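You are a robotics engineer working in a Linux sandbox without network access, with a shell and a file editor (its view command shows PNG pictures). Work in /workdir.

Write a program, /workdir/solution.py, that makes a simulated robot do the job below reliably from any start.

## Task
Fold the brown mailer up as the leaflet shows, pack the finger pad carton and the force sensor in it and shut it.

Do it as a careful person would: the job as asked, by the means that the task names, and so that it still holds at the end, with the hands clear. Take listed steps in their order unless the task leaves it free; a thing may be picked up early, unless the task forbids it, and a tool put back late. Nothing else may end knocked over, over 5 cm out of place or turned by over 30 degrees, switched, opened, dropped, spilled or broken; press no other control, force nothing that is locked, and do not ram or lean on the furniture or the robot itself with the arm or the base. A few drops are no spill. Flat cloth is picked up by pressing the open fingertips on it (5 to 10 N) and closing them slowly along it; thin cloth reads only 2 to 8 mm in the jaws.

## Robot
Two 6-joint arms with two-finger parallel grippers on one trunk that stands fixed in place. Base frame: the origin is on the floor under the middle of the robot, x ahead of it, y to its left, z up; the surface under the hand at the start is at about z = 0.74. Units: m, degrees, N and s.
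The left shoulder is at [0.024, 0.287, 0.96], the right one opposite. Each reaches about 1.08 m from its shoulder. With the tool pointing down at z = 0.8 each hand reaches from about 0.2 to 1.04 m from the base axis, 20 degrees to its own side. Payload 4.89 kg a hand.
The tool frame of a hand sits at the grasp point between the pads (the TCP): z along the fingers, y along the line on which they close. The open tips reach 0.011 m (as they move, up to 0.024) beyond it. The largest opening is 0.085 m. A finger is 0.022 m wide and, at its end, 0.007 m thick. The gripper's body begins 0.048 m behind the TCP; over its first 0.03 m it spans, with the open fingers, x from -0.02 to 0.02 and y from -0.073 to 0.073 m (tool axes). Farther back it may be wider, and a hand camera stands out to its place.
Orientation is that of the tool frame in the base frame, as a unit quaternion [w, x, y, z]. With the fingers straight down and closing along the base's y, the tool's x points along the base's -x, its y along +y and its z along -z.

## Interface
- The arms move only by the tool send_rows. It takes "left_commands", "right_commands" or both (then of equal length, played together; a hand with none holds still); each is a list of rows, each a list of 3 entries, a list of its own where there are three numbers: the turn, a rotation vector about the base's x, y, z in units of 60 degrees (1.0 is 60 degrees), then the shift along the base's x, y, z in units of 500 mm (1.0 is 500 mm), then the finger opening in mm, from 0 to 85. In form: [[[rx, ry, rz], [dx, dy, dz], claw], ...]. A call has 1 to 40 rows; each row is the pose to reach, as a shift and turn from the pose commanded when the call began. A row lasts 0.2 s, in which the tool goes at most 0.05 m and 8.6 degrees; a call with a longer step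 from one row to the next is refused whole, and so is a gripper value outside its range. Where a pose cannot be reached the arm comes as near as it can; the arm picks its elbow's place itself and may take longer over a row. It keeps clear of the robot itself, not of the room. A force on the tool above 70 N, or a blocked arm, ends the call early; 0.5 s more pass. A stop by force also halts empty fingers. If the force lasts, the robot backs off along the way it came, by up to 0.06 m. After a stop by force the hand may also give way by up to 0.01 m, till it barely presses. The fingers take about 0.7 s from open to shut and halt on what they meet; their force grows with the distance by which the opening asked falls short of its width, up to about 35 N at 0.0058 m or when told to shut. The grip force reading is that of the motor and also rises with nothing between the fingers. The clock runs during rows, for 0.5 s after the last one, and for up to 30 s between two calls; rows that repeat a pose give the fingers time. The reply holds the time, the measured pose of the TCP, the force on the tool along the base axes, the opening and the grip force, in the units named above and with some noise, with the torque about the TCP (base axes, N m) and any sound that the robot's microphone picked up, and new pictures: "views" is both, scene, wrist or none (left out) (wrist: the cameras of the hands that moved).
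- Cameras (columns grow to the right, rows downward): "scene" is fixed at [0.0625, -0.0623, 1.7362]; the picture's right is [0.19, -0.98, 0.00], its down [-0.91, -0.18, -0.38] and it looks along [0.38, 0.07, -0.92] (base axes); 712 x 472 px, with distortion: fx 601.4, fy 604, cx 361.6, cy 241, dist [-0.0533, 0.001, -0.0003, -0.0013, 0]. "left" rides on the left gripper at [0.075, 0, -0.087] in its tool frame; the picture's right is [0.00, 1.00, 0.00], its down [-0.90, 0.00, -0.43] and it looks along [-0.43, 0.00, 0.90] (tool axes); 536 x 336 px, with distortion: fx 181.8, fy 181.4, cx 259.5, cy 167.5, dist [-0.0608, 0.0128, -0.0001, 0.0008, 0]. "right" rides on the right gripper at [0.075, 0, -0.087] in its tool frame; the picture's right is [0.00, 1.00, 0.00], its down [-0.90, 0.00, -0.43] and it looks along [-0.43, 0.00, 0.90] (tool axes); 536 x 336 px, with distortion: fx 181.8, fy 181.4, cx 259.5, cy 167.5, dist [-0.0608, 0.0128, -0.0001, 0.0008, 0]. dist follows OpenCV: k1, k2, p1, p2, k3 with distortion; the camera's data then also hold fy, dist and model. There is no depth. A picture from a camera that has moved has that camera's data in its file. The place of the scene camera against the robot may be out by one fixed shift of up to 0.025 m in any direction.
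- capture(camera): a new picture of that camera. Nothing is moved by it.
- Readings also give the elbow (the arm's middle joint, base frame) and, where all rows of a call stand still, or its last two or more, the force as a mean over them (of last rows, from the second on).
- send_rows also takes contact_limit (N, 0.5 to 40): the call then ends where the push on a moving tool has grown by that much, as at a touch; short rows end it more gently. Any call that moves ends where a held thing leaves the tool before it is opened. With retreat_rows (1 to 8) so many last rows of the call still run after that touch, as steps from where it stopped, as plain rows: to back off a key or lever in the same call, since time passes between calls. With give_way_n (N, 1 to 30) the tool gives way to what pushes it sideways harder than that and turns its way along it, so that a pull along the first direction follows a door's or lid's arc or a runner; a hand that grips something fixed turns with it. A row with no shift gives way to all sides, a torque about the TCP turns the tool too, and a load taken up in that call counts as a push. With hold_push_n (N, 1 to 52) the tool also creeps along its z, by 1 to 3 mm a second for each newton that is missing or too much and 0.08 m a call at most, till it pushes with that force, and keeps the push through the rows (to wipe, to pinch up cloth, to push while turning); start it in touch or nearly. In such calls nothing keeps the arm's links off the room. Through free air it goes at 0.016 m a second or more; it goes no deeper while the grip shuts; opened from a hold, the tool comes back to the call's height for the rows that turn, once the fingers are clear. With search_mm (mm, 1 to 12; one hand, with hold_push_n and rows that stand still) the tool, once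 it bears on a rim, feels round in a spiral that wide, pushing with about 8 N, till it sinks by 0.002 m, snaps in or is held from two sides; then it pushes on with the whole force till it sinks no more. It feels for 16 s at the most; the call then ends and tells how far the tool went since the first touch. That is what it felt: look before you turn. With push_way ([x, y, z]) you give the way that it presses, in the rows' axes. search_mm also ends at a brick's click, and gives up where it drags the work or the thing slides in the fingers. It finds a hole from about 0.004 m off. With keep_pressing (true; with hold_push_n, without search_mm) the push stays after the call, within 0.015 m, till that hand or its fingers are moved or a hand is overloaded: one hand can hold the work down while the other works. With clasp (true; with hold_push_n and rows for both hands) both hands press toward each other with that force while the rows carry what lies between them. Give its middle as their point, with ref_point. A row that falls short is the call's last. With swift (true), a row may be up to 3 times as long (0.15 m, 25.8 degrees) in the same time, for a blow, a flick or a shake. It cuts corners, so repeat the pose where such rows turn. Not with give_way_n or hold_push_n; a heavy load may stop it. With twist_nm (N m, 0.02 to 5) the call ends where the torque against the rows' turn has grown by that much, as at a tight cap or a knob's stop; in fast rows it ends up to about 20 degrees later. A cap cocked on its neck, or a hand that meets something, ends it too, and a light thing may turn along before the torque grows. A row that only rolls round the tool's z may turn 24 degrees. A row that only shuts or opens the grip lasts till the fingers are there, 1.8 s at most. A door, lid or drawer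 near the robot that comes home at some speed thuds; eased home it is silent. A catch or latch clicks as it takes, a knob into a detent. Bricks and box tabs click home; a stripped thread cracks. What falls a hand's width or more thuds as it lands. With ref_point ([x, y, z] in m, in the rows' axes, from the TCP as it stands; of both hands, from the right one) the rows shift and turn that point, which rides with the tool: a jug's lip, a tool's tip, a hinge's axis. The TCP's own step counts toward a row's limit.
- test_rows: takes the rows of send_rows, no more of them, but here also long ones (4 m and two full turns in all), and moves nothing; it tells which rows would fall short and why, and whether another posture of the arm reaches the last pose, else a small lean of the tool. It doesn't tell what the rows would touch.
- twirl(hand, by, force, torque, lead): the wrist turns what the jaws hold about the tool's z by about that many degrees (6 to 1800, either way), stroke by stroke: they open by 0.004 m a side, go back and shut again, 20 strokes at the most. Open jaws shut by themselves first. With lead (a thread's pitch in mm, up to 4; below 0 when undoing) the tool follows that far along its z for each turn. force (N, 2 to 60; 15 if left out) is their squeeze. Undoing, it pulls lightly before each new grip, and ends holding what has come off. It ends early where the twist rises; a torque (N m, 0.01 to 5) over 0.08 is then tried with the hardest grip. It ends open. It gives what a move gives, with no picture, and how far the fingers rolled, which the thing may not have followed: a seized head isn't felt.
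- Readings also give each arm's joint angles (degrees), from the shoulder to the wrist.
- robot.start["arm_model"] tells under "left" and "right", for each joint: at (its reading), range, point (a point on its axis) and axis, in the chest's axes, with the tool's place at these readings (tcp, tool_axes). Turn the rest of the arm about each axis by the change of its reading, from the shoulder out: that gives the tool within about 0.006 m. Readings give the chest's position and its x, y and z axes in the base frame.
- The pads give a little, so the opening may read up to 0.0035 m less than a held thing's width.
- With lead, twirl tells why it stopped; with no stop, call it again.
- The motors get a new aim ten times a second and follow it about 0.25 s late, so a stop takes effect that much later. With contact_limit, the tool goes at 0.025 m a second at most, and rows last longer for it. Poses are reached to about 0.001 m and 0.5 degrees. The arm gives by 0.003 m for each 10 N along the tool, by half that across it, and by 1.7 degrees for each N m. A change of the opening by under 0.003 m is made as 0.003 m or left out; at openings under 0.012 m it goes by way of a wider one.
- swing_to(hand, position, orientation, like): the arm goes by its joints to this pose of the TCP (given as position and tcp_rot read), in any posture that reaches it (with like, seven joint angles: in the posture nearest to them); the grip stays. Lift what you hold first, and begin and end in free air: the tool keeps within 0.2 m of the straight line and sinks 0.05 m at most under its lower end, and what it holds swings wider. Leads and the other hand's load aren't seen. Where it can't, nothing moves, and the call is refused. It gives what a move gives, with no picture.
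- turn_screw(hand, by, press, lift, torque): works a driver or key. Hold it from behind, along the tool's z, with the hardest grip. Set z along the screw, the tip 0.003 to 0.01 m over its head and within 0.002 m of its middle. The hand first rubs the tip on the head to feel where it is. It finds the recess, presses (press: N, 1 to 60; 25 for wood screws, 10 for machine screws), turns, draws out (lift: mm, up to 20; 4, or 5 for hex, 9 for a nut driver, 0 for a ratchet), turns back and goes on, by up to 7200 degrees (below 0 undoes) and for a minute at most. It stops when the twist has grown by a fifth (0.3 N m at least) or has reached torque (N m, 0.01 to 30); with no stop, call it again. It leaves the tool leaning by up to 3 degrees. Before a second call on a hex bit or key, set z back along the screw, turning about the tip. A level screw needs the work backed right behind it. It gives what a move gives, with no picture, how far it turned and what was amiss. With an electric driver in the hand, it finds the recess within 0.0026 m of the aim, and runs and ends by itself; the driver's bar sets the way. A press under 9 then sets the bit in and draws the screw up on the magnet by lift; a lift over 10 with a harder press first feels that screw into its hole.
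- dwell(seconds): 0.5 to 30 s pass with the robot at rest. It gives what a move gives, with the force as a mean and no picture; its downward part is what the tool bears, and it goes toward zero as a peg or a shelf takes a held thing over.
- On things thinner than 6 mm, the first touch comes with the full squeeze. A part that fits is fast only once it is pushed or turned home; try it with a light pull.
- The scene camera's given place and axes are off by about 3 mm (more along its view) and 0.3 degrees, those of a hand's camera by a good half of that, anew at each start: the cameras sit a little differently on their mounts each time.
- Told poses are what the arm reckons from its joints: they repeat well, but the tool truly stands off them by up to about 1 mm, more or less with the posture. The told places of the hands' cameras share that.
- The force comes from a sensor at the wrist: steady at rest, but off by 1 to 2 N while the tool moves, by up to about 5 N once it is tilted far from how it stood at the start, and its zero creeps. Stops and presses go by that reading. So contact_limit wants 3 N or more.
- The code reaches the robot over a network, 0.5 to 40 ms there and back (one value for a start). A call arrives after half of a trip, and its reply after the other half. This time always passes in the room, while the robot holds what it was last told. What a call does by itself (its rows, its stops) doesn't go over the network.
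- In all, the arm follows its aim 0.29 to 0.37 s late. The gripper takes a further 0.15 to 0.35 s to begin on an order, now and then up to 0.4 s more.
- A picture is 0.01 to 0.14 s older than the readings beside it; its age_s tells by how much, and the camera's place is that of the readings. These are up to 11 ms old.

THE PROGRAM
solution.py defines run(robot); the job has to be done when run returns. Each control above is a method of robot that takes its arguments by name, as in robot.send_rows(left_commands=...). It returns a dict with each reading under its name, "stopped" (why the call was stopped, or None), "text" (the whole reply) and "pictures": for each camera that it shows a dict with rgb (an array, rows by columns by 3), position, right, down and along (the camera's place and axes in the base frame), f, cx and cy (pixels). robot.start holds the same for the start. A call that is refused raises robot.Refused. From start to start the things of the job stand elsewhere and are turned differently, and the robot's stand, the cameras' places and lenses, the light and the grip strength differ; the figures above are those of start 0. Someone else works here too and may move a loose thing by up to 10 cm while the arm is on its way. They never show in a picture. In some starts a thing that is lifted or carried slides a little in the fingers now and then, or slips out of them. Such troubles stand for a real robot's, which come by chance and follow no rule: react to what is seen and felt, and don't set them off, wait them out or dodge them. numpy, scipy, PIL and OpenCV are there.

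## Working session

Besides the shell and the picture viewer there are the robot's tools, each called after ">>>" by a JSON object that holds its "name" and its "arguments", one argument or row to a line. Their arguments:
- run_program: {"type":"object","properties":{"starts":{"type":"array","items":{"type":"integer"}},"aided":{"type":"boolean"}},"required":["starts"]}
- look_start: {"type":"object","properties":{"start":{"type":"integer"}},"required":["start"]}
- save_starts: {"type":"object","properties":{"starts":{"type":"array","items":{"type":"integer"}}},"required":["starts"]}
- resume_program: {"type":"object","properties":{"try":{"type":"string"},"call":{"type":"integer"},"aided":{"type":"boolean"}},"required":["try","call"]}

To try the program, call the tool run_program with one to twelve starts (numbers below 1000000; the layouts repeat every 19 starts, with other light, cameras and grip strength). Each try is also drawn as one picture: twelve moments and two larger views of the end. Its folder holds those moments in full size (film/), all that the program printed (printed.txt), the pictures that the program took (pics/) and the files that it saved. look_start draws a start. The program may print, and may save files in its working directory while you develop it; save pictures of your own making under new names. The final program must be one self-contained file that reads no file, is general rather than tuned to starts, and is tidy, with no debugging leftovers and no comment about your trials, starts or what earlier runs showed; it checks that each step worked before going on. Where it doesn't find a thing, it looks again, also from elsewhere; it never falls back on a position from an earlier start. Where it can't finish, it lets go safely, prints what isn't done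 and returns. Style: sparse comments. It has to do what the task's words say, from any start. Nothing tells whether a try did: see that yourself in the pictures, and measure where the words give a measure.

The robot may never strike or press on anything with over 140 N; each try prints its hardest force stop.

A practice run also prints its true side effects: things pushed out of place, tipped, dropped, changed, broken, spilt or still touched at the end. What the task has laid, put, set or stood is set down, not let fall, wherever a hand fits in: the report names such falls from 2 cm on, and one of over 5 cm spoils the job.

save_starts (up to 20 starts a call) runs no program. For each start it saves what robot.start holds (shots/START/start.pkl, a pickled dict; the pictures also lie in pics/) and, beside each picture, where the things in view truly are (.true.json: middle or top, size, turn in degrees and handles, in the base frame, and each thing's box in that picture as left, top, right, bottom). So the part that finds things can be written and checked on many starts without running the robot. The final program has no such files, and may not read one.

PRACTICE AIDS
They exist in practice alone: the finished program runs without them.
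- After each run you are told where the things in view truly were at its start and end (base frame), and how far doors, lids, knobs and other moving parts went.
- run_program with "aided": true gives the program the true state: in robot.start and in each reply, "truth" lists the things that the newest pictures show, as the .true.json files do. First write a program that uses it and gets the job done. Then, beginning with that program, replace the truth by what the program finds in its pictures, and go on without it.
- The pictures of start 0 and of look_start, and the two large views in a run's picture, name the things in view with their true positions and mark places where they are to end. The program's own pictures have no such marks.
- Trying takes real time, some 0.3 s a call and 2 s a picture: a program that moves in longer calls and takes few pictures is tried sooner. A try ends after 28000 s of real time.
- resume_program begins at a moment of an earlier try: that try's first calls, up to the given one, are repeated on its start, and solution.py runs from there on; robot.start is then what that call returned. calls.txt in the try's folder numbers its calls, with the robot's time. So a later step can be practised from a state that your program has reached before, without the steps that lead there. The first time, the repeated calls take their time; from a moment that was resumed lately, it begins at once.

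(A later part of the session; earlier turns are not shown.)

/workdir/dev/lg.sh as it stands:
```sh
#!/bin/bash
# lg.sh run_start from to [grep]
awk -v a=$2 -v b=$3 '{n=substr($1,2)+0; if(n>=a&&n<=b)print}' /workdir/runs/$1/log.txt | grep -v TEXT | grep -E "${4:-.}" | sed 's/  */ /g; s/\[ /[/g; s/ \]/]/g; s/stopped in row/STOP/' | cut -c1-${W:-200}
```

```bash
cd /workdir && cat src/c_see.py src/d_items.py; cat dev/mock2.py dev/t_mock.py dev/ed.py dev/vt.py
```

```text
# ---------------------------------------------------------------- seeing

class View:
    """An undistorted picture, white-balanced on the table, and its camera.

    fix is the camera's mounting error (a turn and a shift in its own axes), shared by all its views.
    """

    def __init__(self, picture, fix):
        self.fix = fix
        self.told_axes = Rotation.from_matrix([picture[k] for k in ('right', 'down', 'along')]).as_matrix()
        self.told_eye = vec(*picture['position']) * 1000
        self.focal = vec(picture['f'], picture.get('fy', picture['f']))
        self.centre = vec(picture['cx'], picture['cy']) - .5
        K = np.array([[self.focal[0], 0, self.centre[0]], [0, self.focal[1], self.centre[1]], [0, 0, 1]])
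        rgb = np.asarray(picture['rgb'])[..., :3].astype(np.float32)
        palest = rgb.min(2)
        white = np.median(rgb[palest >= np.percentile(palest, 70)], 0)
        grid = cv2.initUndistortRectifyMap(K, vec(*picture.get('dist', [0] * 5)), None, K,
                                           rgb.shape[1::-1], cv2.CV_32FC1)
        self.rgb = np.maximum(cv2.remap(rgb / np.maximum(white, 1), *grid, cv2.INTER_CUBIC), 0)
        r, g, b = np.moveaxis(cv2.GaussianBlur(self.rgb, (0, 0), .7) + .03, 2, 0)
        warmth = np.log(r / b)
        self.brown = np.clip(warmth / .36, 0, 1) * (r > .14)
        self.pale = ((np.abs(warmth) < .2) & (g > .5)).astype(np.float32)
        self.vote = (self.brown > .6) - self.pale
        self.blue = np.ascontiguousarray(self.rgb[..., 2])

    def camera(self):
        return spin(self.fix[:3]) @ self.told_axes, self.told_eye + self.fix[3:] @ self.told_axes

    def project(self, points):
        axes, eye = self.camera()
        p = (points - eye) @ axes.T
        return p[..., :2] / np.maximum(p[..., 2:], 5) * self.focal + self.centre

    def shows(self, pixels, margin=6):
        return ((pixels > margin) & (pixels < vec(*self.blue.shape[::-1]) - margin)).all(-1)

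    def plan(self, image, corner, size, z, step):
        """The image on a level plane at z over the table: rows go along x, columns along y."""
        x, y = np.meshgrid(*(c + step * np.arange(int(n / step)) for c, n in zip(corner, size)), indexing='ij')
        return sample(image, self.project(np.stack([x, y, np.full_like(x, TABLE + z)], -1)))

    def cover(self, placed):
        mask = np.zeros(self.blue.shape, np.uint8)
        for name, (R, t) in placed.items():
            corners = np.clip(self.project(SLABS[name] @ R.T + t), -4000, 4000)
            cv2.fillConvexPoly(mask, cv2.convexHull(np.round(corners * 8).astype(np.int32)), 1, shift=3)
        return mask

    def outline(self, placed, reach):
        """Matches the mailer's expected outline with card-to-table edges within reach pixels.

        Gives the panel, the point on it, the edge's normal and the pixel of each match,
        and how many points of the outline should have been seen.
        """
        faces = [self.project(to_world(placed, RIM_PANEL, RIM_POINTS + z * Z)) for z in (HALF_CARD, -HALF_CARD)]
        way = self.project(to_world(placed, RIM_PANEL, RIM_POINTS + RIM_WAYS + HALF_CARD * Z)) - faces[0]
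        normal = way[:, ::-1] * (1, -1) / (np.linalg.norm(way, axis=1, keepdims=True) + 1e-9)
        mask = self.cover(placed).astype(np.float32)
        middle = (faces[0] + faces[1]) / 2
        sides = sample(mask, middle[:, None] + normal[:, None] * vec(-5, -3, 3, 5)[:, None]) @ vec(1, 1, -1, -1)
        normal *= np.where(sides < 0, -1, 1)[:, None]
        upper = ((faces[0] - faces[1]) * normal).sum(1) > 0
        pixel = np.where(upper[:, None], *faces)
        around = sample(mask, pixel[:, None] + normal[:, None] * vec(-1.5, 1.5, 3)[:, None])
        k = np.nonzero(self.shows(pixel) & (around[:, 0] > .9) & (around[:, 1:].max(1) < .3))[0]
        if not len(k):
            return k, RIM_POINTS[k], normal[k], pixel[k], 0
        pixel, normal = pixel[k], normal[k]

        def profile(image, offsets):
            return sample(image, pixel[:, None] + normal[:, None] * offsets[..., None])

        d = np.arange(-reach, reach + .1, .5)
        inside = np.maximum(profile(self.brown, d - 2), profile(self.brown, d - 4))
        outside = profile(self.pale, d + 3)
        rise = profile(self.blue, d + .75) - profile(self.blue, d - .75)
        score = rise * (inside > .6) * (outside > .5) / (1 + (d / reach) ** 2)
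        best = score.argmax(1)
        near = d[best][:, None] + vec(-.5, 0, .5)
        a, b, c = (profile(self.blue, near + .75) - profile(self.blue, near - .75)).T
        found = (score.max(1) > .04) & (b >= a) & (b >= c)
        offset = d[best] + .25 * (a - c) / np.minimum(a - 2 * b + c, -1e-6)
        points = RIM_POINTS[k] + np.where(upper[k], HALF_CARD, -HALF_CARD)[:, None] * Z
        plain = (profile(self.vote, vec(-3, 3)) != 0).all(1)
        return (RIM_PANEL[k][found], points[found], normal[found], (pixel + normal * offset[:, None])[found],
                int((plain | found).sum()))


def sample(image, pixels):
    return cv2.remap(image, np.clip(pixels, -9, 9999).astype(np.float32), None, cv2.INTER_LINEAR)


def fit(views, shape, free, cameras=(), reaches=(12, 8, 5, 3, 2, 2)):
    """Fits the outline in all views.

    free maps entries of shape to how far they may be expected to differ; cameras pairs a fix, which is
    changed in place, with the same for its six entries. Gives the shape, the share of the outline
    that agrees with it, and the doubt left in each free entry.
    """
    shape = dict(shape)
    slots = [(shape, key, shape.setdefault(key, 0), spread) for key, spread in free.items()]
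    slots += [(fix, k, 0, spread[k]) for fix, spread in cameras for k in range(6)]
    spread = vec(*(slot[3] for slot in slots))
    for reach in reaches:
        matches = [view.outline(place(shape), reach) for view in views]

        def misses():
            placed = place(shape)
            return np.concatenate([((view.project(to_world(placed, panel, points)) - pixel) * normal).sum(1)
                                   for view, (panel, points, normal, pixel, _) in zip(views, matches)])

        miss = misses()
        slopes = []
        for holder, key, _, _ in slots:
            holder[key] += .01
            slopes.append((misses() - miss) / .01)
            holder[key] -= .01
        J = np.array(slopes).T
        drift = vec(*(holder[key] - start for holder, key, start, _ in slots))
        step = np.zeros(len(slots))
        for scale in np.geomspace(reach / 2, max(.4, reach / 8), 6):
            weight = 1 / (1 + ((miss + J @ step) / scale) ** 2) ** 2
            H = J.T @ (J * weight[:, None]) + np.diag(spread ** -2.)
            step = -np.linalg.solve(H, J.T @ (weight * miss) + drift / spread ** 2)
        for (holder, key, _, _), change in zip(slots, step):
            holder[key] += change
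    agree = (np.abs(miss + J @ step) < 1).sum() / max(40, sum(match[4] for match in matches))
    return shape, agree, dict(zip(free, np.sqrt(np.diag(np.linalg.inv(H)))))


def overlap(views, shape):
    """Card less table, in pixels, under the mailer's expected image."""
    placed = place(shape)
    return sum(cv2.mean(view.vote * view.cover(placed))[0] * view.vote.size for view in views)


def scan(views, shape, key, values):
    """The shape with the value of key that overlaps the card best."""
    return max(({**shape, key: float(value)} for value in values), key=lambda trial: overlap(views, trial))


def find_blank(views):
    """Searches the whole table for the flat blank; gives its shape and how well it matches."""
    corner, size, step = vec(-100, -850), (1300, 1700), 6
    votes = np.clip(sum(view.plan(view.vote, corner, size, 3, step) for view in views), -1, 1)
    half = 46
    best = (-1, None)
    for yaw in range(-180, 180, 5):
        mask = np.zeros((2 * half + 1,) * 2, np.uint8)
        for panel in PANELS.values():
            cells = panel[3] @ turn(Z, yaw)[:2, :2].T / step + half
            cv2.fillPoly(mask, [np.round(cells[:, ::-1] * 8).astype(np.int32)], 1, shift=3)
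        template = 2. * mask - cv2.dilate(mask, np.ones((7, 7), np.uint8))
        score = cv2.matchTemplate(votes, template.astype(np.float32), cv2.TM_CCORR) / np.abs(template).sum()
        _, top, _, (column, row) = cv2.minMaxLoc(score)
        if top > best[0]:
            x, y = corner + (vec(row, column) + half) * step
            best = (top, {'x': x, 'y': y, 'yaw': float(yaw)})
    return best[1], best[0]


def find_edge(view, shape):
    """x of the table's near edge: the last clear step from dark to pale before the mailer's middle."""
    corner, step = vec(130, shape['y'] - 450), 3
    size = (shape['x'] - 130, 900)
    level = np.log(view.plan(view.rgb[..., 1], corner, size, 0, step) + .05)
    rise = (level[4:] - level[:-4]) * view.plan(view.pale, corner, size, 0, step)[4:]
    rise = np.clip(rise, 0, .3)
    columns = np.arange(rise.shape[1])
    best = (.06, None)
    for slope in np.arange(-.16, .17, .02):
        rows = np.arange(len(rise))[:, None] + np.round(slope * (columns + corner[1] / step)).astype(int)
        inside = (rows >= 0) & (rows < len(rise))
        score = (rise[np.clip(rows, 0, len(rise) - 1), columns] * inside).mean(1)
        if score.max() > best[0]:
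            best = (score.max(), corner[0] + (score.argmax() + 2) * step)
    return best[1]


# ---------------------------------------------------------------- the two items

ITEM_HEIGHT = 18
HOLE_RING = 15.3
CARTON = vec(70, 45)
STRIPE = 13.5


def find_sensor(views, corner, size, floor=0):
    """The ring of six holes on the sensor's top: its x, y and yaw, and how clear it is."""
    step = 1. if max(size) < 300 else 2.
    total = 0
    for view in views:
        plan = view.plan(view.rgb[..., 1], corner, size, floor + ITEM_HEIGHT, step)
        level = np.log(cv2.GaussianBlur(plan, (0, 0), 1.2 / step) + .05)
        disc = cv2.getStructuringElement(cv2.MORPH_ELLIPSE, (int(5 / step) * 2 + 1,) * 2)
        top = cv2.morphologyEx(level, cv2.MORPH_CLOSE, disc)
        dark = np.minimum(top - level, .4) * (top > -.9)
        grey = view.plan(1 - view.brown, corner, size, floor + ITEM_HEIGHT, step)
        scores = []
        for phase in range(0, 60, 6):
            ring = np.array([shifted(dark, HOLE_RING / step * vec(cos(a), sin(a)))
                             for a in range(phase, phase + 360, 30)])
            scores.append(ring[::2].mean(0) - ring[::2].std(0) - ring[1::2].mean(0) - ring[1::2].std(0))
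        total = total + np.maximum(np.max(scores, 0) - .01, 0) * cv2.blur(grey, (int(20 / step),) * 2)
    _, clear, _, (column, row) = cv2.minMaxLoc(cv2.GaussianBlur(total, (0, 0), 1 / step))
    return vec(*(corner + vec(row, column) * step), 0), clear / .025


def shifted(image, by):
    move = np.array([[1, 0, -by[1]], [0, 1, -by[0]]])
    return cv2.warpAffine(image, move, image.shape[::-1])


def find_carton(views, corner, size, floor=0):
    """The carton by its orange stripe and its edges: its x, y and yaw, and how clear it is."""
    z, step = floor + ITEM_HEIGHT, 2.
    best = (vec(0, 0, 0), 0)
    for view in views:
        orange = orangeness(view)
        plan = view.plan(orange, corner, size, z, step)
        _, weight, _, (column, row) = cv2.minMaxLoc(cv2.GaussianBlur(plan, (0, 0), 8 / step))
        if weight < .15:
            continue
        middle = corner + vec(row, column) * step
        dx, dy, yaw = np.meshgrid(np.arange(-48, 49, 4), np.arange(-48, 49, 4), np.arange(0, 360, 10))
        poses = np.stack([middle[0] + dx, middle[1] + dy, yaw], -1).reshape(-1, 3)
        scores = carton_match(view, orange, poses, z, 4)
        for pose in poses[np.argsort(-scores)[:12]]:
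            for fine in (2, 2, 1, 1, .5, .25):
                near = pose + np.mgrid[-1:2, -1:2, -1:2].reshape(3, -1).T * vec(1, 1, 2) * fine
                scores = carton_match(view, orange, near, z, max(fine, 1.5))
                pose = near[scores.argmax()]
            if scores.max() > best[1]:
                best = (pose, scores.max())
    return best


def orangeness(view):
    r, g, _ = np.moveaxis(view.rgb + .03, 2, 0)
    return np.clip((np.log(r / g) - .22 + .2 * np.log(np.clip(r, .3, 1))) / .15, 0, 1) * (r > .3)


def carton_match(view, orange, poses, z, gap):
    def at(image, points):
        points = np.array(points, float)
        c, s = cos(poses[:, 2:]), sin(poses[:, 2:])
        x = poses[:, :1] + c * points[:, 0] - s * points[:, 1]
        y = poses[:, 1:2] + s * points[:, 0] + c * points[:, 1]
        return sample(image, view.project(np.stack([x, y, np.full_like(x, TABLE + z)], -1)))

    length, width = CARTON / 2
    line = width - STRIPE
    along, across = np.linspace(-31, 31, 8), np.linspace(-19, 19, 6)
    stripe = at(orange, [(x, y) for x in along for y in (line + 2.5, width - 2.5)]).mean(1)
    white = at(np.maximum(orange, view.brown), [(x, y) for x in along for y in (line - 3, -6, 3 - width)]).mean(1)
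    text = at(view.blue, [(x, 0) for x in np.linspace(-27, 27, 12)]).mean(1)
    paper = at(view.blue, [(x, y) for x in along for y in (6, -6.5, -19)]).mean(1)
    edges = []
    for points, way in ([[(x, y) for x in along], (0, gap)] for y in (width, line, -width)):
        edges.append((np.array(points), np.array(way)))
    for points, way in ([[(x, y) for y in across], (gap, 0)] for x in (length, -length)):
        edges.append((np.array(points), np.array(way)))
    contrast = sum(np.sqrt(np.abs(at(view.rgb, points + way) - at(view.rgb, points - way)).mean((1, 2)))
                   for points, way in edges)
    return (stripe - white) * (contrast + 2 * np.clip(paper - text, 0, .2))


"offline dry run of src: prints clearances by source line"
import sys, glob, inspect; sys.path.insert(0, '/workdir/dev')
import model as M, numpy as np
from scipy.spatial.transform import Rotation as Rot
G = {}
for f in sorted(glob.glob('/workdir/src/[a-z]_*.py')): exec(compile(open(f).read(), f, 'exec'), G)
A = np.array
def ab(k): return {'left wing': 'llw', 'right wing': 'rlw', 'tuck': 'tf'}.get(k) or ''.join(w[0] for w in k.split())
class Mock:
    class Refused(Exception): pass
    def __init__(m, lim=6):
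        m.lim = lim; m.q = {h: M.q0(h) for h in ('left', 'right')}; m.P = {}; m.quiet = False; m.over = {}; m.card = True
        for h in m.q:
            p, R, _, _ = M.fk(h, m.q[h]); m.P[h] = (p, R, 85.)
        m.start = m.reply()
    def reply(m, stopped=None):
        r = dict(stopped=stopped, text='', pictures={}, t=0)
        for h, (p, R, c) in m.P.items():
            r.update({h + '_position': p, h + '_tcp_rot': M.R2quat(R), h + '_opening': (82.8 if c == 78 else 3 if c == 0 else 44.4 if c == 37 else 68.8 if c == 62 else c) / 1000, h + '_contact_force': [0, 0, 0]})
        return r
    def dwell(m, seconds): return m.reply()
    def send_rows(m, left_commands=None, right_commands=None, views=None, **kw):
        rows = {h: v for h, v in (('left', left_commands), ('right', right_commands)) if v}; sh = m.job.shape
        P0 = dict(m.P); worst = {}; stop = None; F = M.Frame((sh['x'] / 1000, sh['y'] / 1000), sh['yaw'])
        S = M.solids(F, {**{ab(k): v for k, v in sh.items()}, **m.over})
        def note(k, v, lim, w=''):
            if v < lim and (k not in worst or v < worst[k][0]): worst[k] = (round(v), w)
        n = len(next(iter(rows.values())))
        for i in range(n):
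            for h, v in rows.items():
                t, d, c = v[i]; m.P[h] = (P0[h][0] + A(d) * .5, Rot.from_rotvec(np.radians(A(t) * 60)).as_matrix() @ P0[h][1], round(c, 3))
            if m.quiet or 'hold_push_n' in kw:
                for h in rows: m.q[h], e = M.ik(h, *m.P[h][:2], m.q[h])
                continue
            Gw = {h: M.gworld(F, m.P[h]) for h in m.P}
            for h in rows:
                m.q[h], e = M.ik(h, *m.P[h][:2], m.q[h]); q = m.q[h]; L = M.qlim(h); C = M.caps(h, q); a = h[0].upper() + ' '
                note(a + 'IK', -e * 1000, -1); mg = np.minimum(q - L[:, 0], L[:, 1] - q); note(a + 'limit', mg.min(), 10, 'j%d' % (mg.argmin() + 1))
                note(a + 'sing', abs(np.sin(np.radians(q[4]))) * 57, 12)
                note(a + 'low', (min(min(x[2], y[2]) - r for x, y, r in C[4:]) - .74) * 1000, 30)
                note(a + 'leaf', min(min((F.inv(x) - [0, 270, 0]) @ A([0, -.81, .59]) for x in (u, w)) - r * 1000 for u, w, r in C[3:]), 25)
                note(a + 'own', min(M.segd(u, w, c, d) - r - s for u, w, r in C[5:] for c, d, s in C[:3]) * 1000, 30)
                for k, (part, d) in M.near(Gw[h], S if m.card and ('contact_limit' not in kw or i == n - 1) else {}, m.lim).items(): note(a + k, d, m.lim, f'{part}@{i}')
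            C = {h: M.caps(h, m.q[h]) for h in m.P}
            note('arms', min(M.segd(a, b, c, d) - r - s for a, b, r in C['left'] for c, d, s in C['right']) * 1000, 60, f'@{i}')
            for k, (part, d) in M.near(Gw['left'], Gw['right'], 35).items(): note('hands', d, 35, f'{part}/{k}@{i}')
        if worst:
            fr = [f for f in inspect.stack() if f.filename.endswith(('g_fold.py', 'f_job.py'))]
            print(' < '.join(f'{f.function}:{f.lineno}' for f in fr[:2]), f'n={n}', '; '.join(f'{k} {v}{" " + w if w else ""}' for k, (v, w) in worst.items()))
        return m.reply(stop)
REST = {'front wall': 82, 'back wall': 76, 'tuck': 45, 'left wing': 91, 'right wing': 91, 'lid': 90}
def job(x0=420, **shape):
    m = Mock(); J = G['Job'](m); m.job = J; J.shape = dict(x=x0, y=0, yaw=-90, **{k.replace('_', ' '): v for k, v in shape.items()}); J.edge = 300
    def look(*c, folded=None):
        for k in folded or {}: J.shape[k] = REST.get(k, 90)
    J.look = look; J.views = lambda *a: None
    m.quiet = True; J.rest(); m.quiet = False
    return J, m
from mock2 import *
J, m = job(front_wall=60)
m.card = len(sys.argv) > 1
for s in [('fold_front',), ('fold_back',), ('fold_ears', 'left'), ('fold_ears', 'right'), ('roll_side', 'right'), ('roll_side', 'left'), ('fold_tuck',), ('fold_wing', 'left'), ('fold_wing', 'right'), ('shut_lid',)]:
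    print('==', s)
    try: getattr(J, s[0])(*s[1:])
    except G['Stuck'] as e: print('stuck', e)
def sub(p, *pairs):
    s=open(p).read()
    for a,b in pairs:
        assert s.count(a)==1,(p,a,s.count(a)); s=s.replace(a,b)
    open(p,'w').write(s)
def between(p, a, b, new):
    s=open(p).read(); i=s.index(a); j=s.index(b,i) if b else len(s); open(p,'w').write(s[:i]+new+s[j:])
import pickle, sys, json, glob, time, numpy as np, cv2
np.set_printoptions(precision=2, suppress=True, linewidth=170)
for f in sorted(glob.glob('/workdir/src/[a-d]_*.py')): exec(compile(open(f).read(), f, 'exec'))
def pic(path):
    p = json.load(open(path + '.json')); p['rgb'] = cv2.imread(path + '.png')[..., ::-1]; return p
def shot(i):
    s = pickle.load(open(f'/workdir/shots/{i}/start.pkl', 'rb')); T = {}
    for c in ('left', 'right', 'scene'):
        for t in json.load(open(f'/workdir/shots/{i}/pics/000_{c}.true.json'))['things']: T[t['name']] = t
    return s, T
def true_pose(T):
    m = T['brown mailer']; P, Q = [(0, 0)], [m['centre'][:2]]
    pv = {'front wall': (0, -46.4), 'back wall': (0, 46.4), 'left outer wall': (-93.3, 0), 'right outer wall': (93.3, 0), 'lid': (0, 109.3), 'tuck flap': (0, 199.1), 'left wall top': (-156.3, 0), 'right wall top': (156.3, 0), 'left inner wall': (-163.1, 0), 'right inner wall': (163.1, 0)}
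    for k, t in T.items():
        n = k.replace('brown mailer ', '')
        if n in pv and t['pivot'][2] < .7425: P.append(pv[n]); Q.append(t['pivot'][:2])
    P = np.array(P, float); Q = np.array(Q) * 1000; a, b = P - P.mean(0), Q - Q.mean(0)
    yaw = np.degrees(np.arctan2((a[:, 0] * b[:, 1] - a[:, 1] * b[:, 0]).sum(), (a * b).sum())) if len(P) > 1 else m['yaw']
    yaw = m['yaw'] + np.clip(wrap(yaw - m['yaw']), -.5, .5)
    c = Q.mean(0) - turn(Z, yaw)[:2, :2] @ P.mean(0)
    return dict(x=c[0], y=c[1], yaw=yaw)
def draw(v, shape, k=2, reach=3, crop=True):
    im = cv2.resize(np.clip(v.rgb[..., ::-1] * 190, 0, 255).astype(np.uint8), None, fx=k, fy=k, interpolation=cv2.INTER_CUBIC)
    pl = place(shape); allp = []
    for n, (R, t) in pl.items():
        q = v.project(np.c_[PANELS[n][3], np.zeros(len(PANELS[n][3]))] @ R.T + t); allp.append(q)
        cv2.polylines(im, [np.round(((np.clip(q, -2000, 2000) + .5) * k - .5) * 16).astype(np.int32)], True, (255, 200, 0), 1, cv2.LINE_AA, 4)
    panel, pts, nr, px, n = v.outline(pl, reach)
    m = ((v.project(to_world(pl, panel, pts)) - px) * nr).sum(1)
    for p, e in zip(px, m): cv2.circle(im, tuple(np.round(((p + .5) * k - .5) * 16).astype(int).tolist()), 20, (0, 255, 0) if abs(e) < .5 else (0, 255, 255) if abs(e) < 1 else (0, 0, 255), -1, cv2.LINE_AA, 4)
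    return im
def sheet(ims, cols, out='/workdir/v/a.png', W=None):
    W = W or min(1700 // cols, max(i.shape[1] for i in ims)); ims = [cv2.resize(i, (W, int(i.shape[0] * W / i.shape[1])), interpolation=cv2.INTER_AREA) for i in ims]
    H = max(i.shape[0] for i in ims); S = np.zeros((-(-len(ims) // cols) * H, cols * W, 3), np.uint8)
    for k, i in enumerate(ims): S[k // cols * H:k // cols * H + i.shape[0], k % cols * W:(k % cols + 1) * W] = i
    cv2.imwrite(out, S)
```

```bash
cd /workdir && W=230 dev/lg.sh 037_start2 140 230
```

```text
[140 308s] fold_ear 1002 s 8 l [-28.3 -47.6 37.] o2.7 F[-0.6 -0.7 -0.1] r [149.8 15.3 35.5] o0.0 F[-0.7 -0.9 0.1] 
[141 310s] fold_ears 1009 s 3 l [-28.4 -47.5 37.] o2.7 F[-0.7 -0.7 0.] r [149.7 15.1 87.1] o0.0 F[-0.2 -1.1 -0.5] 
[142 312s] free_front 893 s 8 l [-28.6 -58.9 121.2] o34.8 F[-1.3 -0.6 -0.7] r [149.6 15. 87.] o0.0 F[-0.5 -1.2 -0.5] 
[143 317s] rest 680 s 18 l [-239.6 -9.7 175.1] o0.0 F[-1.1 -1.5 -0.4] r [240.3 -10.1 175.7] o0.0 F[0. -0.6 -0.7] 
[146 317s] look [418.3 0.8 -88.4] fw=82.5 bw=71.6 l=2.0 t=0.5 lfe=85.0 lbe=85.0 rfe=85.0 rbe=85.0 agree 0.70 doubt [0.1 0.2 0.1 0.3 0.5 0.9 0.9] fits 1 | ERR [0.6 0.8 0.3] z-0 t0 lbe=85.0 lfe=91.0 rbe=85.2 rfe=92.8 rlw=-3.4
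[146 317s] > roll_side right
[147 319s] roll_side 1038 s 6 l [-239.2 -8.7 175.1] o0.0 F[-1.1 -1.2 -0.3] r [250.4 -0.6 11.6] o0.0 F[-0.5 -0.7 -0.8] 
[148 323s] grip_front 884 s 15 l [-28.3 -56. 76.9] o34.8 F[-0.6 -1.2 -0.4] r [250.3 -1. 11.6] o0.0 F[-0.3 -0.9 -0.7] 
[149 325s] grip_front 885 s 1 l [-28.7 -51.2 37.8] o34.8 F[-1. -1.3 0.3] r [250.3 -1. 11.6] o0.0 F[-0.4 -1.1 -0.9] 
[150 327s] grip_card 879 s 2 l [-28.4 -50.9 36.7] o2.7 F[-1. -1.3 0.4] r [250.3 -1. 11.6] o0.0 F[-0.7 -1. -0.6] 
[151 328s] roll_side 1040 s 4 l [-28.2 -51.5 86.3] o2.7 F[-1.1 -0.8 -0.9] r [250.2 -1. 11.6] o0.0 F[-0.6 -0.9 -0.6] 
[152 330s] roll_side 1041 s 1 l [-28.6 -51.3 86.5] o2.7 F[-1.3 0.3 -0.5] r [211.4 -0.4 11.8] o0.0 F[0.2 -2.7 -0.2] 
[153 332s] roll_side 1042 s 4 l [-28.2 -47.7 37.9] o2.7 F[-0.9 -1.1 0.4] r [211.2 -0.6 11.7] o0.0 F[0.3 -1.5 -0.3] 
[154 339s] roll_side 1043 s 13 l [-28.6 -47.9 37.5] o2.7 F[-1.2 -1. -0.2] r [108. -0. 106.2] o0.0 F[-1.1 -1.5 0.3] 
[155 343s] roll_side 1045 s 12 l [-28. -47.6 37.5] o2.7 F[-1.3 -0.7 -1.1] r [49.7 -0.2 70.4] o0.0 F[-0.1 -1.6 1.5] 
[156 345s] roll_side 1046 s 4 l [-27.8 -47.7 37.4] o2.7 F[-1.5 -1.4 -1.1] r [78.5 -0.5 70.2] o60.0 F[0.6 -0.2 0.8] 
[157 347s] roll_side 1047 s 10 l [-27.8 -47.8 37.4] o2.7 F[-1.8 -2.1 -0.8] r [81.7 -0.2 26.7] o36.4 F[0.4 0.2 0.5] 
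[158 349s] roll_side 1050 s 3 l [-27.8 -47.9 37.5] o2.7 F[-2.3 -1.6 -0.9] r [83.7 -0.5 25.] o25.2 F[0.5 0.4 0.3] 
[159 350s] roll_side 1050 s 3 l [-27.9 -47.9 37.2] o2.7 F[-1.7 -1.3 -1.8] r [86.4 0.1 25.1] o19.6 F[0.6 -0.7 1.7] 
[160 351s] roll_side 1050 s 3 l [-27.8 -47.8 36.9] o2.7 F[-1. -2. -2.4] r [88.6 0.2 25.3] o14.4 F[0.1 -0.3 2.7] 
[161 352s] roll_side 1050 s 3 l [-28.4 -48. 37.2] o2.7 F[-1.8 0.4 -1.8] r [90.4 -0.4 25.6] o9.2 F[0.2 -2. 3.1] 
[162 355s] roll_side 1051 s 4 l [-28. -47.8 37.6] o2.7 F[-1. -1.2 -0.3] r [89.8 -1. 85.5] o30.0 F[0.4 -0.4 -0.2] 
[162 355s] > push_upright right
[163 360s] push_upright 1076 s 24 l [-28.1 -47.7 37.6] o2.7 F[-1.3 -1.2 -0.4] r [74.7 80.1 30.1] o0.0 F[0.3 -0.2 -0.3] 
[164 363s] push_upright 1077 s 10 l [-28.3 -47.8 37.1] o3.2 F[-2.8 -1. -1.5] r [75. 54.1 44.6] o0.0 F[1.2 -0.1 -0.4] 
[165 368s] push_upright 1078 s 22 l [-28.3 -47.5 37.4] o2.7 F[-1.5 -1. -0.6] r [170.1 -4.7 120.3] o0.0 F[0.3 -0.8 -1.] 
[166 370s] roll_side 1056 s 3 l [-28.2 -47.5 37.4] o2.7 F[-1.3 -1.4 -0.5] r [87.7 -0.2 85.9] o0.0 F[0.6 -0.4 -0.2] 
[167 371s] roll_side 1057 s 1 l [-28.2 -47.5 37.4] o2.7 F[-1.6 -1.2 -0.4] r [87.8 -0.2 72.6] o0.0 F[0.2 -0.5 -0.2] 
[168 374s] roll_side 1058 s 12 l [-28.3 -47.5 37.1] o2.7 F[-0.6 -0.8 -1.5] r [87.3 0.1 69.2] o0.0 F[-4.3 -1.1 20.1] 
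[169 375s] roll_side 1059 s 2 l [-28. -47.4 37.4] o2.7 F[-1.2 -0.9 -0.7] r [87.7 -0.8 98.9] o0.0 F[0. -1.5 -1.] 
[170 378s] free_front 893 s 8 l [-28.3 -50.9 122.2] o34.8 F[-1.5 -1.1 -0.5] r [87.6 -0.8 99.] o0.0 F[0.1 -1.4 -1.] 
[171 381s] rest 680 s 13 l [-240.3 -10.2 174.6] o0.0 F[-1.6 -1.3 -0.7] r [239.5 -9.9 175.6] o0.0 F[0. -0.2 -0.6] 
[174 381s] look [419.4 0.9 -88.1] fw=87.5 bw=79.8 l=1.2 t=0.2 lfe=85.0 lbe=85.0 rfe=85.0 rbe=85.0 row=89.3 rwt=90.0 riw=90.0 agree 0.69 doubt [0.2 0.2 0.1 0.8 0.5 0.8 0.9 0.6] fits 1 | ERR [0.8 0.6 0.3] z-0 t0 lbe=85.0 lfe=91.0 rb
[174 381s] > roll_side left
[175 383s] roll_side 1038 s 6 l [-249.7 -0.4 10.9] o0.0 F[-2.4 -1.3 0.1] r [239.6 -12.3 175.6] o0.0 F[0.1 -0.1 -0.2] 
[176 387s] grip_front 884 s 14 l [-249.9 -0.4 10.9] o0.0 F[-2.5 -1.3 0.] r [28.4 -49.3 78.] o34.8 F[0.3 -1.3 0.2] 
[177 389s] grip_front 885 s 1 l [-249.9 -0.4 10.9] o0.0 F[-2.4 -1.3 0.1] r [28.1 -48. 39.] o34.8 F[0.2 -0.5 0.2] 
[178 391s] grip_card 879 s 2 l [-249.9 -0.4 10.9] o0.0 F[-2.5 -1.4 0.1] r [27.7 -48. 38.] o2.7 F[0.5 -0.8 0.5] 
[179 392s] roll_side 1040 s 4 l [-249.9 -0.4 10.9] o0.0 F[-2.4 -1.5 0.1] r [27.9 -47.9 87.4] o2.7 F[0.3 -0.4 -1.3] 
[180 395s] roll_side 1041 s 1 l [-210.9 0. 10.8] o0.0 F[-2. -0.7 -0.1] r [28. -48. 87.9] o2.7 F[-0.3 -0.8 -0.9] 
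[181 396s] roll_side 1042 s 4 l [-211.1 0.1 10.8] o0.0 F[-2. -1. -0.5] r [27.6 -47. 38.2] o2.7 F[0.2 -1.8 2.4] 
[182 403s] roll_side 1043 s 13 l [-108.2 -0.1 105.5] o0.0 F[-1.7 -0.7 0.1] r [27.6 -47.2 38.1] o2.7 F[-0.3 -1.5 2.5] 
[183 407s] roll_side 1045 s 12 l [-49.6 0.2 69.8] o0.0 F[-0.5 -0.4 2.] r [27.7 -47.2 38.] o2.7 F[0.1 -2. 2.1] 
[184 409s] roll_side 1046 s 4 l [-79.1 -0.1 69.8] o60.4 F[-1.2 -1.7 1.] r [27.7 -47.2 38.1] o2.7 F[0.2 -1.6 2.5] 
[185 412s] roll_side 1047 s 10 l [-81.4 0.1 26.2] o36.0 F[-0.7 -1.9 1.9] r [28. -47.1 38.2] o2.7 F[0. 0.5 0.9] 
[186 413s] roll_side 1050 s 3 l [-84.1 0.5 24.1] o25.2 F[-0.6 -3.1 0.] r [27.9 -47. 38.3] o2.7 F[0.1 1.1 1.2] 
[187 414s] roll_side 1050 s 3 l [-86.5 -0.1 23.6] o17.6 F[0.1 -3.4 0.1] r [27.7 -47.2 38.] o2.7 F[-0.5 1.9 -0.1] 
[188 415s] roll_side 1050 s 3 l [-88.8 0.3 23.9] o12.4 F[-1.1 -2.8 0.5] r [27.7 -47. 38.3] o2.7 F[-0.3 0.4 1.8] STOP 3 (left hand): the held thing left the tool; the commanded pose is now the 
[189 416s] roll_side 1050 s 1 l [-88.7 0.4 23.9] o12.4 F[-0.7 -1.8 0.2] r [27.7 -47.1 38.2] o2.7 F[-0.3 -0.2 0.1] 
[190 418s] roll_side 1050 s 3 l [-89.9 0.2 24.1] o9.2 F[-0.4 -0.8 0.4] r [27.8 -47.1 38.2] o2.7 F[-0.4 -1.8 -0.6] 
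[191 420s] roll_side 1051 s 4 l [-89.8 -0. 85.] o30.0 F[-0.6 -1. -0.2] r [27.8 -47.1 38.3] o2.7 F[-0.2 -1.3 -0.3] 
[191 420s] > push_upright left
[192 426s] push_upright 1076 s 24 l [-75. 79.6 29.8] o0.0 F[-3. -1. -0.9] r [27.7 -47.1 38.4] o2.7 F[0.1 -1.3 -0.1] 
[193 428s] push_upright 1077 s 10 l [-75.2 54.8 44.1] o0.0 F[-1. -1.2 -0.4] r [27.7 -47.5 38.2] o2.7 F[-1.1 -1.9 -0.1] 
[194 434s] push_upright 1078 s 22 l [-170. -4.9 120.4] o0.0 F[-1.3 -1.1 -0.6] r [27.6 -47. 38.4] o2.7 F[0.3 -1. -0.1] 
[195 435s] roll_side 1056 s 3 l [-87. -0.5 84.8] o0.0 F[-1. -0.9 -0.2] r [27.7 -47.1 38.3] o2.7 F[0.7 -1. -0.2] 
[196 436s] roll_side 1057 s 1 l [-87.7 0.2 72.5] o0.0 F[-1.7 -1.5 0.5] r [27.7 -47.1 38.2] o2.7 F[0.4 -1.3 -0.3] 
[197 439s] roll_side 1058 s 12 l [-87.2 0. 68.3] o0.0 F[-3.5 -1.3 19.5] r [27.7 -47.1 38.2] o2.7 F[1.8 -0.5 -1.4] 
[198 440s] roll_side 1059 s 2 l [-88. -0.2 99.4] o0.0 F[-1.1 -1.4 -0.2] r [27.6 -47.1 38.4] o2.7 F[0.8 -0.7 -0.3] 
[199 443s] free_front 893 s 8 l [-87.8 -0.1 99.5] o0.0 F[-1.2 -1.4 -0.4] r [28. -50.6 123.3] o34.8 F[-0.9 -1.4 -0.3] 
[200 446s] rest 680 s 13 l [-240. -10. 174.7] o0.0 F[-1.7 -1.5 -0.9] r [239.7 -9.5 175.4] o0.0 F[-0.4 -0.2 -0.8] 
[203 446s] look [420.3 1.3 -87.3] fw=82.6 bw=77.5 l=1.3 t=0.7 lfe=85.0 lbe=85.0 rfe=85.0 rbe=85.0 row=89.3 rwt=90.0 riw=90.0 low=49.2 lwt=90.0 liw=90.0 agree 0.55 doubt [0.2 0.3 0.1 0.3 0.5 0.9 0.9 0.6] fits 1 | ERR [1. 0.3 0.5] z
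[203 446s] STUCK roll_side: the left outer wall stands at 49 degrees [420.3 1.3 -87.3] fw=82.6 bw=77.5 l=1.3 t=0.7 lfe=85.0 lbe=85.0 rfe=85.0 rbe=85.0 row=89.3 rwt=90.0 riw=90.0 low=49.2 lwt=90.0 liw=90.0 | ERR [1. 0.3 0.5] z-0 t0
[204 448s] rest 680 s 2 l [-239.2 -9.8 174.7] o0.0 F[-1.5 -1.5 -0.7] r [239.8 -9.2 175.8] o0.0 F[0.1 -1. -0.6] 
[207 448s] STUCK look: the mailer was not seen where it should be [420.3 1.3 -87.3] fw=82.6 bw=77.5 l=1.3 t=0.7 lfe=85.0 lbe=85.0 rfe=85.0 rbe=85.0 row=89.3 rwt=90.0 riw=90.0 low=49.2 lwt=90.0 liw=90.0 agree 0.49 doubt [0.2 0.3 0.
```

```bash
cd /workdir && grep -E "look" runs/037_start2/log.txt | tail -4 | sed 's/.*| ERR/ERR/'; echo; W=200 dev/lg.sh 037_start13 150 215 "roll_side|push_up|look" | cut -c1-220; grep -E "look" runs/037_start13/log.txt | sed 's/^\(\[[0-9]* [0-9]*s\]\).*| ERR/\1 ERR/' | tail -12; ls runs/037_start2/pics | tail -20
```

```text
ERR [0.6 0.8 0.3] z-0 t0 lbe=85.0 lfe=91.0 rbe=85.2 rfe=92.8 rlw=-3.4
ERR [0.8 0.6 0.3] z-0 t0 lbe=85.0 lfe=91.0 rbe=89.3 rfe=89.4 riw=106.1 rlw=-3.5 row=89.6 rwt=70.0
ERR [1.  0.3 0.5] z-0 t0 lbe=85.1 lfe=88.3 liw=63.9 low=49.6 lwt=45.3 rbe=85.0 rfe=87.2 riw=63.2 rlw=-3.5 row=50.8 rwt=47.9
ERR [1.  0.3 0.5] z-0 t0 lbe=85.1 lfe=88.3 liw=63.9 low=49.6 lwt=45.3 rbe=85.0 rfe=87.2 riw=63.2 rlw=-3.5 row=50.8 rwt=47.9

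[150 344s] roll_side 1050 s 3 l [-27.8 -47.4 38.9] o2.8 F[-0.2 0.4 0.1] r [90.5 0.3 23.9] o9.6 F[0.6 -0.6 0.5] heard: click
[151 346s] roll_side 1051 s 4 l [-27.7 -47.4 38.5] o2.8 F[0. 0. -1.] r [89.8 -0.4 85.7] o30.4 F[0.2 -0.3 0.5] 
[151 346s] > push_upright right
[152 351s] push_upright 1076 s 24 l [-27.9 -47.5 38.5] o2.8 F[0.2 0.3 -0.6] r [75. 80. 30.4] o0.0 F[-4.5 -3.3 1.2] 
[153 354s] push_upright 1077 s 10 l [-28.9 -51. 38.9] o3.6 F[-10.8 6.6 1.2] r [77.9 58.2 45.2] o0.0 F[6.8 -9.1 -1.2] 
[154 359s] push_upright 1078 s 22 l [-27.7 -47.3 38.4] o2.8 F[0. 0.1 -1.5] r [170.3 -5.1 121.1] o0.0 F[-0.9 -1.7 1.1] 
[155 360s] roll_side 1056 s 3 l [-27.8 -47.3 38.3] o2.8 F[-0.2 0.3 -1.2] r [88.2 -0.4 85.9] o0.0 F[-0.7 -0.8 1.1] 
[156 362s] roll_side 1057 s 1 l [-27.7 -47.3 38.3] o2.8 F[0. 0. -1.] r [88.2 -0.5 73.] o0.0 F[-0.8 -1.5 1.5] 
[157 365s] roll_side 1058 s 12 l [-27.8 -47.6 38.4] o2.8 F[-0.2 -0.1 -1.4] r [87.5 1.3 66.2] o0.0 F[0.1 -1.2 18.9] 
[158 366s] roll_side 1059 s 3 l [-27.6 -47.4 38.4] o2.8 F[-0.3 0.2 -0.7] r [88.3 -0.5 99.8] o0.0 F[-0.6 -1.2 0.7] 
[163 372s] look [393.8 0.8 -88.1] fw=88.6 bw=87.4 l=1.9 t=1.1 lfe=85.0 lbe=85.0 rfe=85.0 rbe=85.0 row=89.0 rwt=90.0 riw=90.0 agree 0.65 doubt [0.2 0.3 0.1 0.9 0.6 1. 0.9 0.5] fits 1 | ERR [-0.8 0.4 0.
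[163 372s] > roll_side left
[164 374s] roll_side 1038 s 6 l [-249.3 -0.2 12.2] o0.0 F[0.2 0. -1.] r [240.2 -11. 175.] o0.0 F[-1.4 -1.6 1.6] 
[168 383s] roll_side 1040 s 4 l [-249.5 -0. 12.] o0.0 F[0.6 0.2 -1.1] r [27.8 -47.3 87.3] o2.8 F[-1. -1.7 0.5] 
[169 385s] roll_side 1041 s 1 l [-210.4 0.1 11.7] o0.0 F[0. 0.3 -1.1] r [27.8 -47.2 87.6] o2.8 F[-1.6 -1.7 0.2] 
[170 387s] roll_side 1042 s 4 l [-210.5 0.1 11.6] o0.0 F[-0.1 0.9 -1.7] r [28.1 -47.9 37.9] o2.8 F[-1.2 -1.9 1.4] 
[171 394s] roll_side 1043 s 13 l [-108.4 0.8 106.6] o0.0 F[-0.1 1. -0.5] r [28. -47.6 37.6] o2.8 F[-1.1 -2.4 0.9] 
[172 398s] roll_side 1045 s 12 l [-48.7 0.7 70.4] o0.0 F[-0.2 0.3 2.1] r [28.1 -47.7 37.5] o2.8 F[-1. -2.4 1.1] 
[173 399s] roll_side 1046 s 4 l [-78.6 0.7 70.6] o60.0 F[0.2 -1.2 1.6] r [28. -47.7 37.5] o2.8 F[-1. -2.3 0.8] 
[174 402s] roll_side 1047 s 10 l [-81.4 0.3 27.4] o36.0 F[0.4 -1.3 2.] r [27.9 -47.8 37.4] o2.8 F[-1.8 -0.8 1.] 
[175 403s] roll_side 1050 s 3 l [-84. 0.5 24.7] o25.2 F[-0.3 -2.8 0.6] r [27.7 -47.5 37.4] o2.8 F[-0.8 0.1 1.1] 
[176 404s] roll_side 1050 s 3 l [-86.7 0.5 24.7] o18.0 F[0.4 -3.3 0.3] r [27.5 -47.7 37.5] o2.8 F[-1.3 0.2 1.8] 
[177 406s] roll_side 1050 s 3 l [-89.1 0.4 25.2] o10.4 F[0.4 0.1 0.4] r [28.3 -47.6 37.7] o2.8 F[-1.3 -2.6 1.9] STOP 3 (left hand): the held thing left the tool; the commanded pose is now the 
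[178 407s] roll_side 1050 s 1 l [-89.1 0.5 24.2] o10.4 F[0.3 -0.8 0.9] r [28.2 -47.6 37.7] o2.8 F[-1. -1.7 1.1] 
[179 409s] roll_side 1050 s 3 l [-89.6 0.6 24.2] o9.2 F[0. -1.2 0.4] r [28.1 -47.6 37.6] o2.8 F[-0.6 -1.3 1.1] 
[180 410s] roll_side 1051 s 4 l [-89.7 0.5 85.] o30.0 F[0.3 -0.3 0.] r [28.3 -47.7 37.6] o2.8 F[-1.2 -1.9 1.4] 
[181 412s] roll_side 1056 s 2 l [-87.6 0.3 84.9] o0.0 F[0.3 -0.7 0.2] r [28.2 -47.7 37.6] o2.8 F[-1.2 -1.8 1.5] 
[182 413s] roll_side 1057 s 1 l [-87.6 0.1 71.9] o0.0 F[0.3 -0.2 0.5] r [28.2 -47.7 37.6] o2.8 F[-1.1 -1.9 1.5] 
[183 416s] roll_side 1058 s 12 l [-87. 0.7 66.2] o0.0 F[-2.4 -1.3 21.1] r [28.1 -47.8 37.8] o2.8 F[-0.7 -0.4 1.1] heard: click
[184 418s] roll_side 1059 s 3 l [-87.8 -0.7 99.3] o0.0 F[0.6 0. -0.2] r [28.2 -47.7 37.6] o2.8 F[-1. -2.2 1.2] 
[189 424s] look [392.5 0.5 -87.7] fw=90.0 bw=88.1 l=2.3 t=1.0 lfe=85.0 lbe=85.0 rfe=85.0 rbe=85.0 row=89.0 rwt=90.0 riw=90.0 low=89.9 lwt=90.0 liw=90.0 agree 0.64 doubt [0.2 0.2 0.1 0.7 0.7 1.2 0.9 0.
[205 444s] look [392.5 0.6 -87.8] fw=89.5 bw=88.0 l=2.5 t=0.8 lfe=85.0 lbe=85.0 rfe=85.0 rbe=85.0 row=89.0 rwt=90.0 riw=90.0 low=89.9 lwt=90.0 liw=90.0 agree 0.69 doubt [0.2 0.2 0.1 0.6 0.7 1.2 0.9] f
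[98 203s] ERR [-0.8  0.1  0.2] z-0 t0 rlw=-8.2
[116 254s] ERR [-0.7 -0.1  0.1] z-0 t0 lbe=85.2 lfe=92.6 rlw=-8.2
[134 305s] ERR [-1.   0.2  0.2] z-0 t0 lbe=85.0 lfe=92.5 rbe=83.7 rfe=92.0 rlw=-8.5
[163 372s] ERR [-0.8  0.4  0.2] z-0 t0 lbe=85.0 lfe=92.5 rbe=89.4 rfe=89.4 riw=84.7 rlw=-8.5 row=89.6 rwt=94.6
[189 424s] ERR [-0.3  0.4  0.5] z0 t0 fw=89.0 lbe=89.4 lfe=89.4 liw=84.5 low=89.6 lwt=94.8 rbe=89.4 riw=84.9 rlw=-8.6 row=89.6 rwt=94.5
[205 444s] ERR [-0.3  0.4  0.4] z-0 t0 bw=89.3 fw=89.1 liw=84.7 low=89.6 lwt=94.6 riw=84.9 rlw=-8.6 row=89.6 rwt=94.5
[221 465s] ERR [-0.3  0.4  0.4] z-0 t0 bw=89.3 fw=89.1 liw=84.7 low=89.6 lwt=94.6 riw=84.9 rlw=-8.6 row=89.6 rwt=94.5
[239 492s] ERR [-0.2  0.5  0.2] z-0 t0 bw=89.3 fw=89.2 lbe=89.4 liw=84.8 low=89.6 lwt=94.6 riw=84.9 rlw=-8.6 row=89.6 rwt=94.4
[250 520s] ERR [-0.6  0.3 -0. ] z-0 t0 bw=90.0 fw=89.4 lbe=89.4 liw=84.9 low=89.6 lwt=94.5 riw=85.0 rlw=-8.6 row=89.6 rwt=94.3 tf=46.2
[264 557s] ERR [-0.6  0.1  0.3] z-0 t0 bw=90.6 fw=89.5 liw=85.7 llw=92.0 low=89.6 lwt=93.6 riw=85.0 rlw=-8.6 row=89.6 rwt=94.4 tf=44.7
[278 597s] ERR [-0.4  0.1 -0. ] z-0 t0 bw=90.4 fw=89.5 liw=85.6 llw=91.9 low=89.6 lwt=93.7 riw=85.3 rlw=91.0 row=89.6 rwt=94.0 tf=44.7
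[297 645s] ERR [-0.7  0.4  0.3] z-0 t0 bw=91.2 fw=89.2 liw=85.4 llw=91.9 low=89.6 lwt=93.9 l=91.5 riw=85.6 rlw=91.0 row=89.6 rwt=93.8 tf=88.1
177_right.json
177_right.png
206_scene.json
206_scene.png
207_left.json
207_left.png
208_right.json
208_right.png
237_scene.json
237_scene.png
238_left.json
238_left.png
239_right.json
239_right.png
241_scene.json
241_scene.png
242_left.json
242_left.png
243_right.json
243_right.png
```

```bash
cd /workdir && sed -n '/def s_side/,/^def s_[a-z]*(/p' dev/job3.py | head -90; grep -n "def " dev/job4.py; sed -n '/def s_side/,/^def s_pack/p' dev/job4.py | head -80
```

```text
def s_side(s, h):
    g = SIDE[h]; H = OTHER[h]; k = h[0]
    W = lambda a, dz: s.wall(H, a, -g * 28, 36, 0, 22, (0, 0, dz))
    T = lambda lean: tool(lean, (g, 0))
    s.moving = 'fw'
    s.one(h, [s.at(T(48), (g * 260, 0, 70)), s.at(T(48), (g * 250, 0, 9))])
    s.one(H, [W(74, 20), W(72, 52)], step=.015)
    s.look((H,), 'lifted', False)
    s.moving = f'fw {k}ow {k}wt {k}iw'
    s.one(h, [s.at(T(48), (g * 207, 0, 9))], step=.015)
    s.one(H, [W(76, 12), W(88, 0)], step=.015)
    way = []
    for a in range(14, 91, 6):
        R = T(np.interp(a, [50, 90], [48, 35])); r = np.interp(a, [14, 60], [115, 105])
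        way.append(s.arc(R, (g * 93.3, 0, 1.5), (g, 0, 0), Z_, r - 0, a))
    way[0:4] = [s.at(T(48), (g * x, 0, z)) for x, z in ((205, 20), (200, 32), (194, 44), (186, 57))]
    s.one(h, way); s.info('up', h); s.look((H,), 'up', False)
    way = []
    for a in range(0, 89, 8):
        R = T(np.interp(a, [0, 80], [35, 0]))
        way.append(s.arc(R, (g * np.interp(a, [0, 90], [93, 91]), 0, 64.5), Z_, (-g, 0, 0), 42, a))
    s.one(h, way); s.info('over', h); s.look((H,), 'over', False)
    x, z = 91 - 42, 69
    S = lambda inner, outer, z: s.at(T(0), (g * (inner + outer) / 2, 0, z), outer - inner)
    s.one(h, [S(x, x + c, z) for c in (15, 30, 45, 60)]); s.info('open', h); s.look((H,), 'open', False)
    s.one(h, [S(49, 109, 60), S(50, 108, 50), S(53, 106, 40), S(58, 103, 32), S(64, 100, 26)], step=.005); s.info('down', h); s.look((H,), 'down', False)
    for i, o in ((72, 97), (78, 96), (83, 95)):
        s.one(h, [S(i, o, 24)] * 3); s.info('shut', h); s.look((H,), '', False)
    s.one(h, [s.at(T(0), (g * 90, 0, 24), 0)] * 3); s.info('shut', h); print([l for l in s.last['text'].split('\n') if 'sound' in l or 'click' in l]); s.look((H,), '', False)
    s.one(h, [s.at(T(0), (g * 90, 0, 24), 30)] * 2)
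    s.ang.update({k + 'ow': 90, k + 'wt': 90, k + 'iw': 90}); s.moving = 'fw'
    s.look((H,), 'loose', False)
    R = T(10)
    s.one(h, [s.at(T(0), (g * 90, 0, 85), 30), s.at(R, (g * 88, 0, 85), 0), s.at(R, (g * 88, 0, 72), 0)])
    s.one(h, [(None, None)] * 12, hold_push_n=20, push_way=[0, 0, -1]); s.info('top', h)
    s.one(h, [s.up(h, 130)]); s.one(h, [s.up(h, 130), s.home(h)])
    s.look((H, 'scene'), 'done', False)

def s_pack(s, h, name):
2:def apex(f): return A([0, 46.4 - 89.8 * sind(f), HZ + 89.8 * cosd(f)])
3:def s_lidhold(s, h):
9:def s_lidfree(s, h):
12:def s_tuck(s, h, peak=100):
20:def s_wing(s, h, peak=160):
22:    def pads(x, front, rear, z=106): return s.at(R, (g * x, (front + rear) / 2, z), rear - front)
23:    def tip(a):
33:def s_pin(s, h):
37:def s_close(s, h, c=46):
39:    def wedge(f, shift=(0, 0, 0)):
57:def s_unpin(s, h):
60:def s_break(s, h):
```

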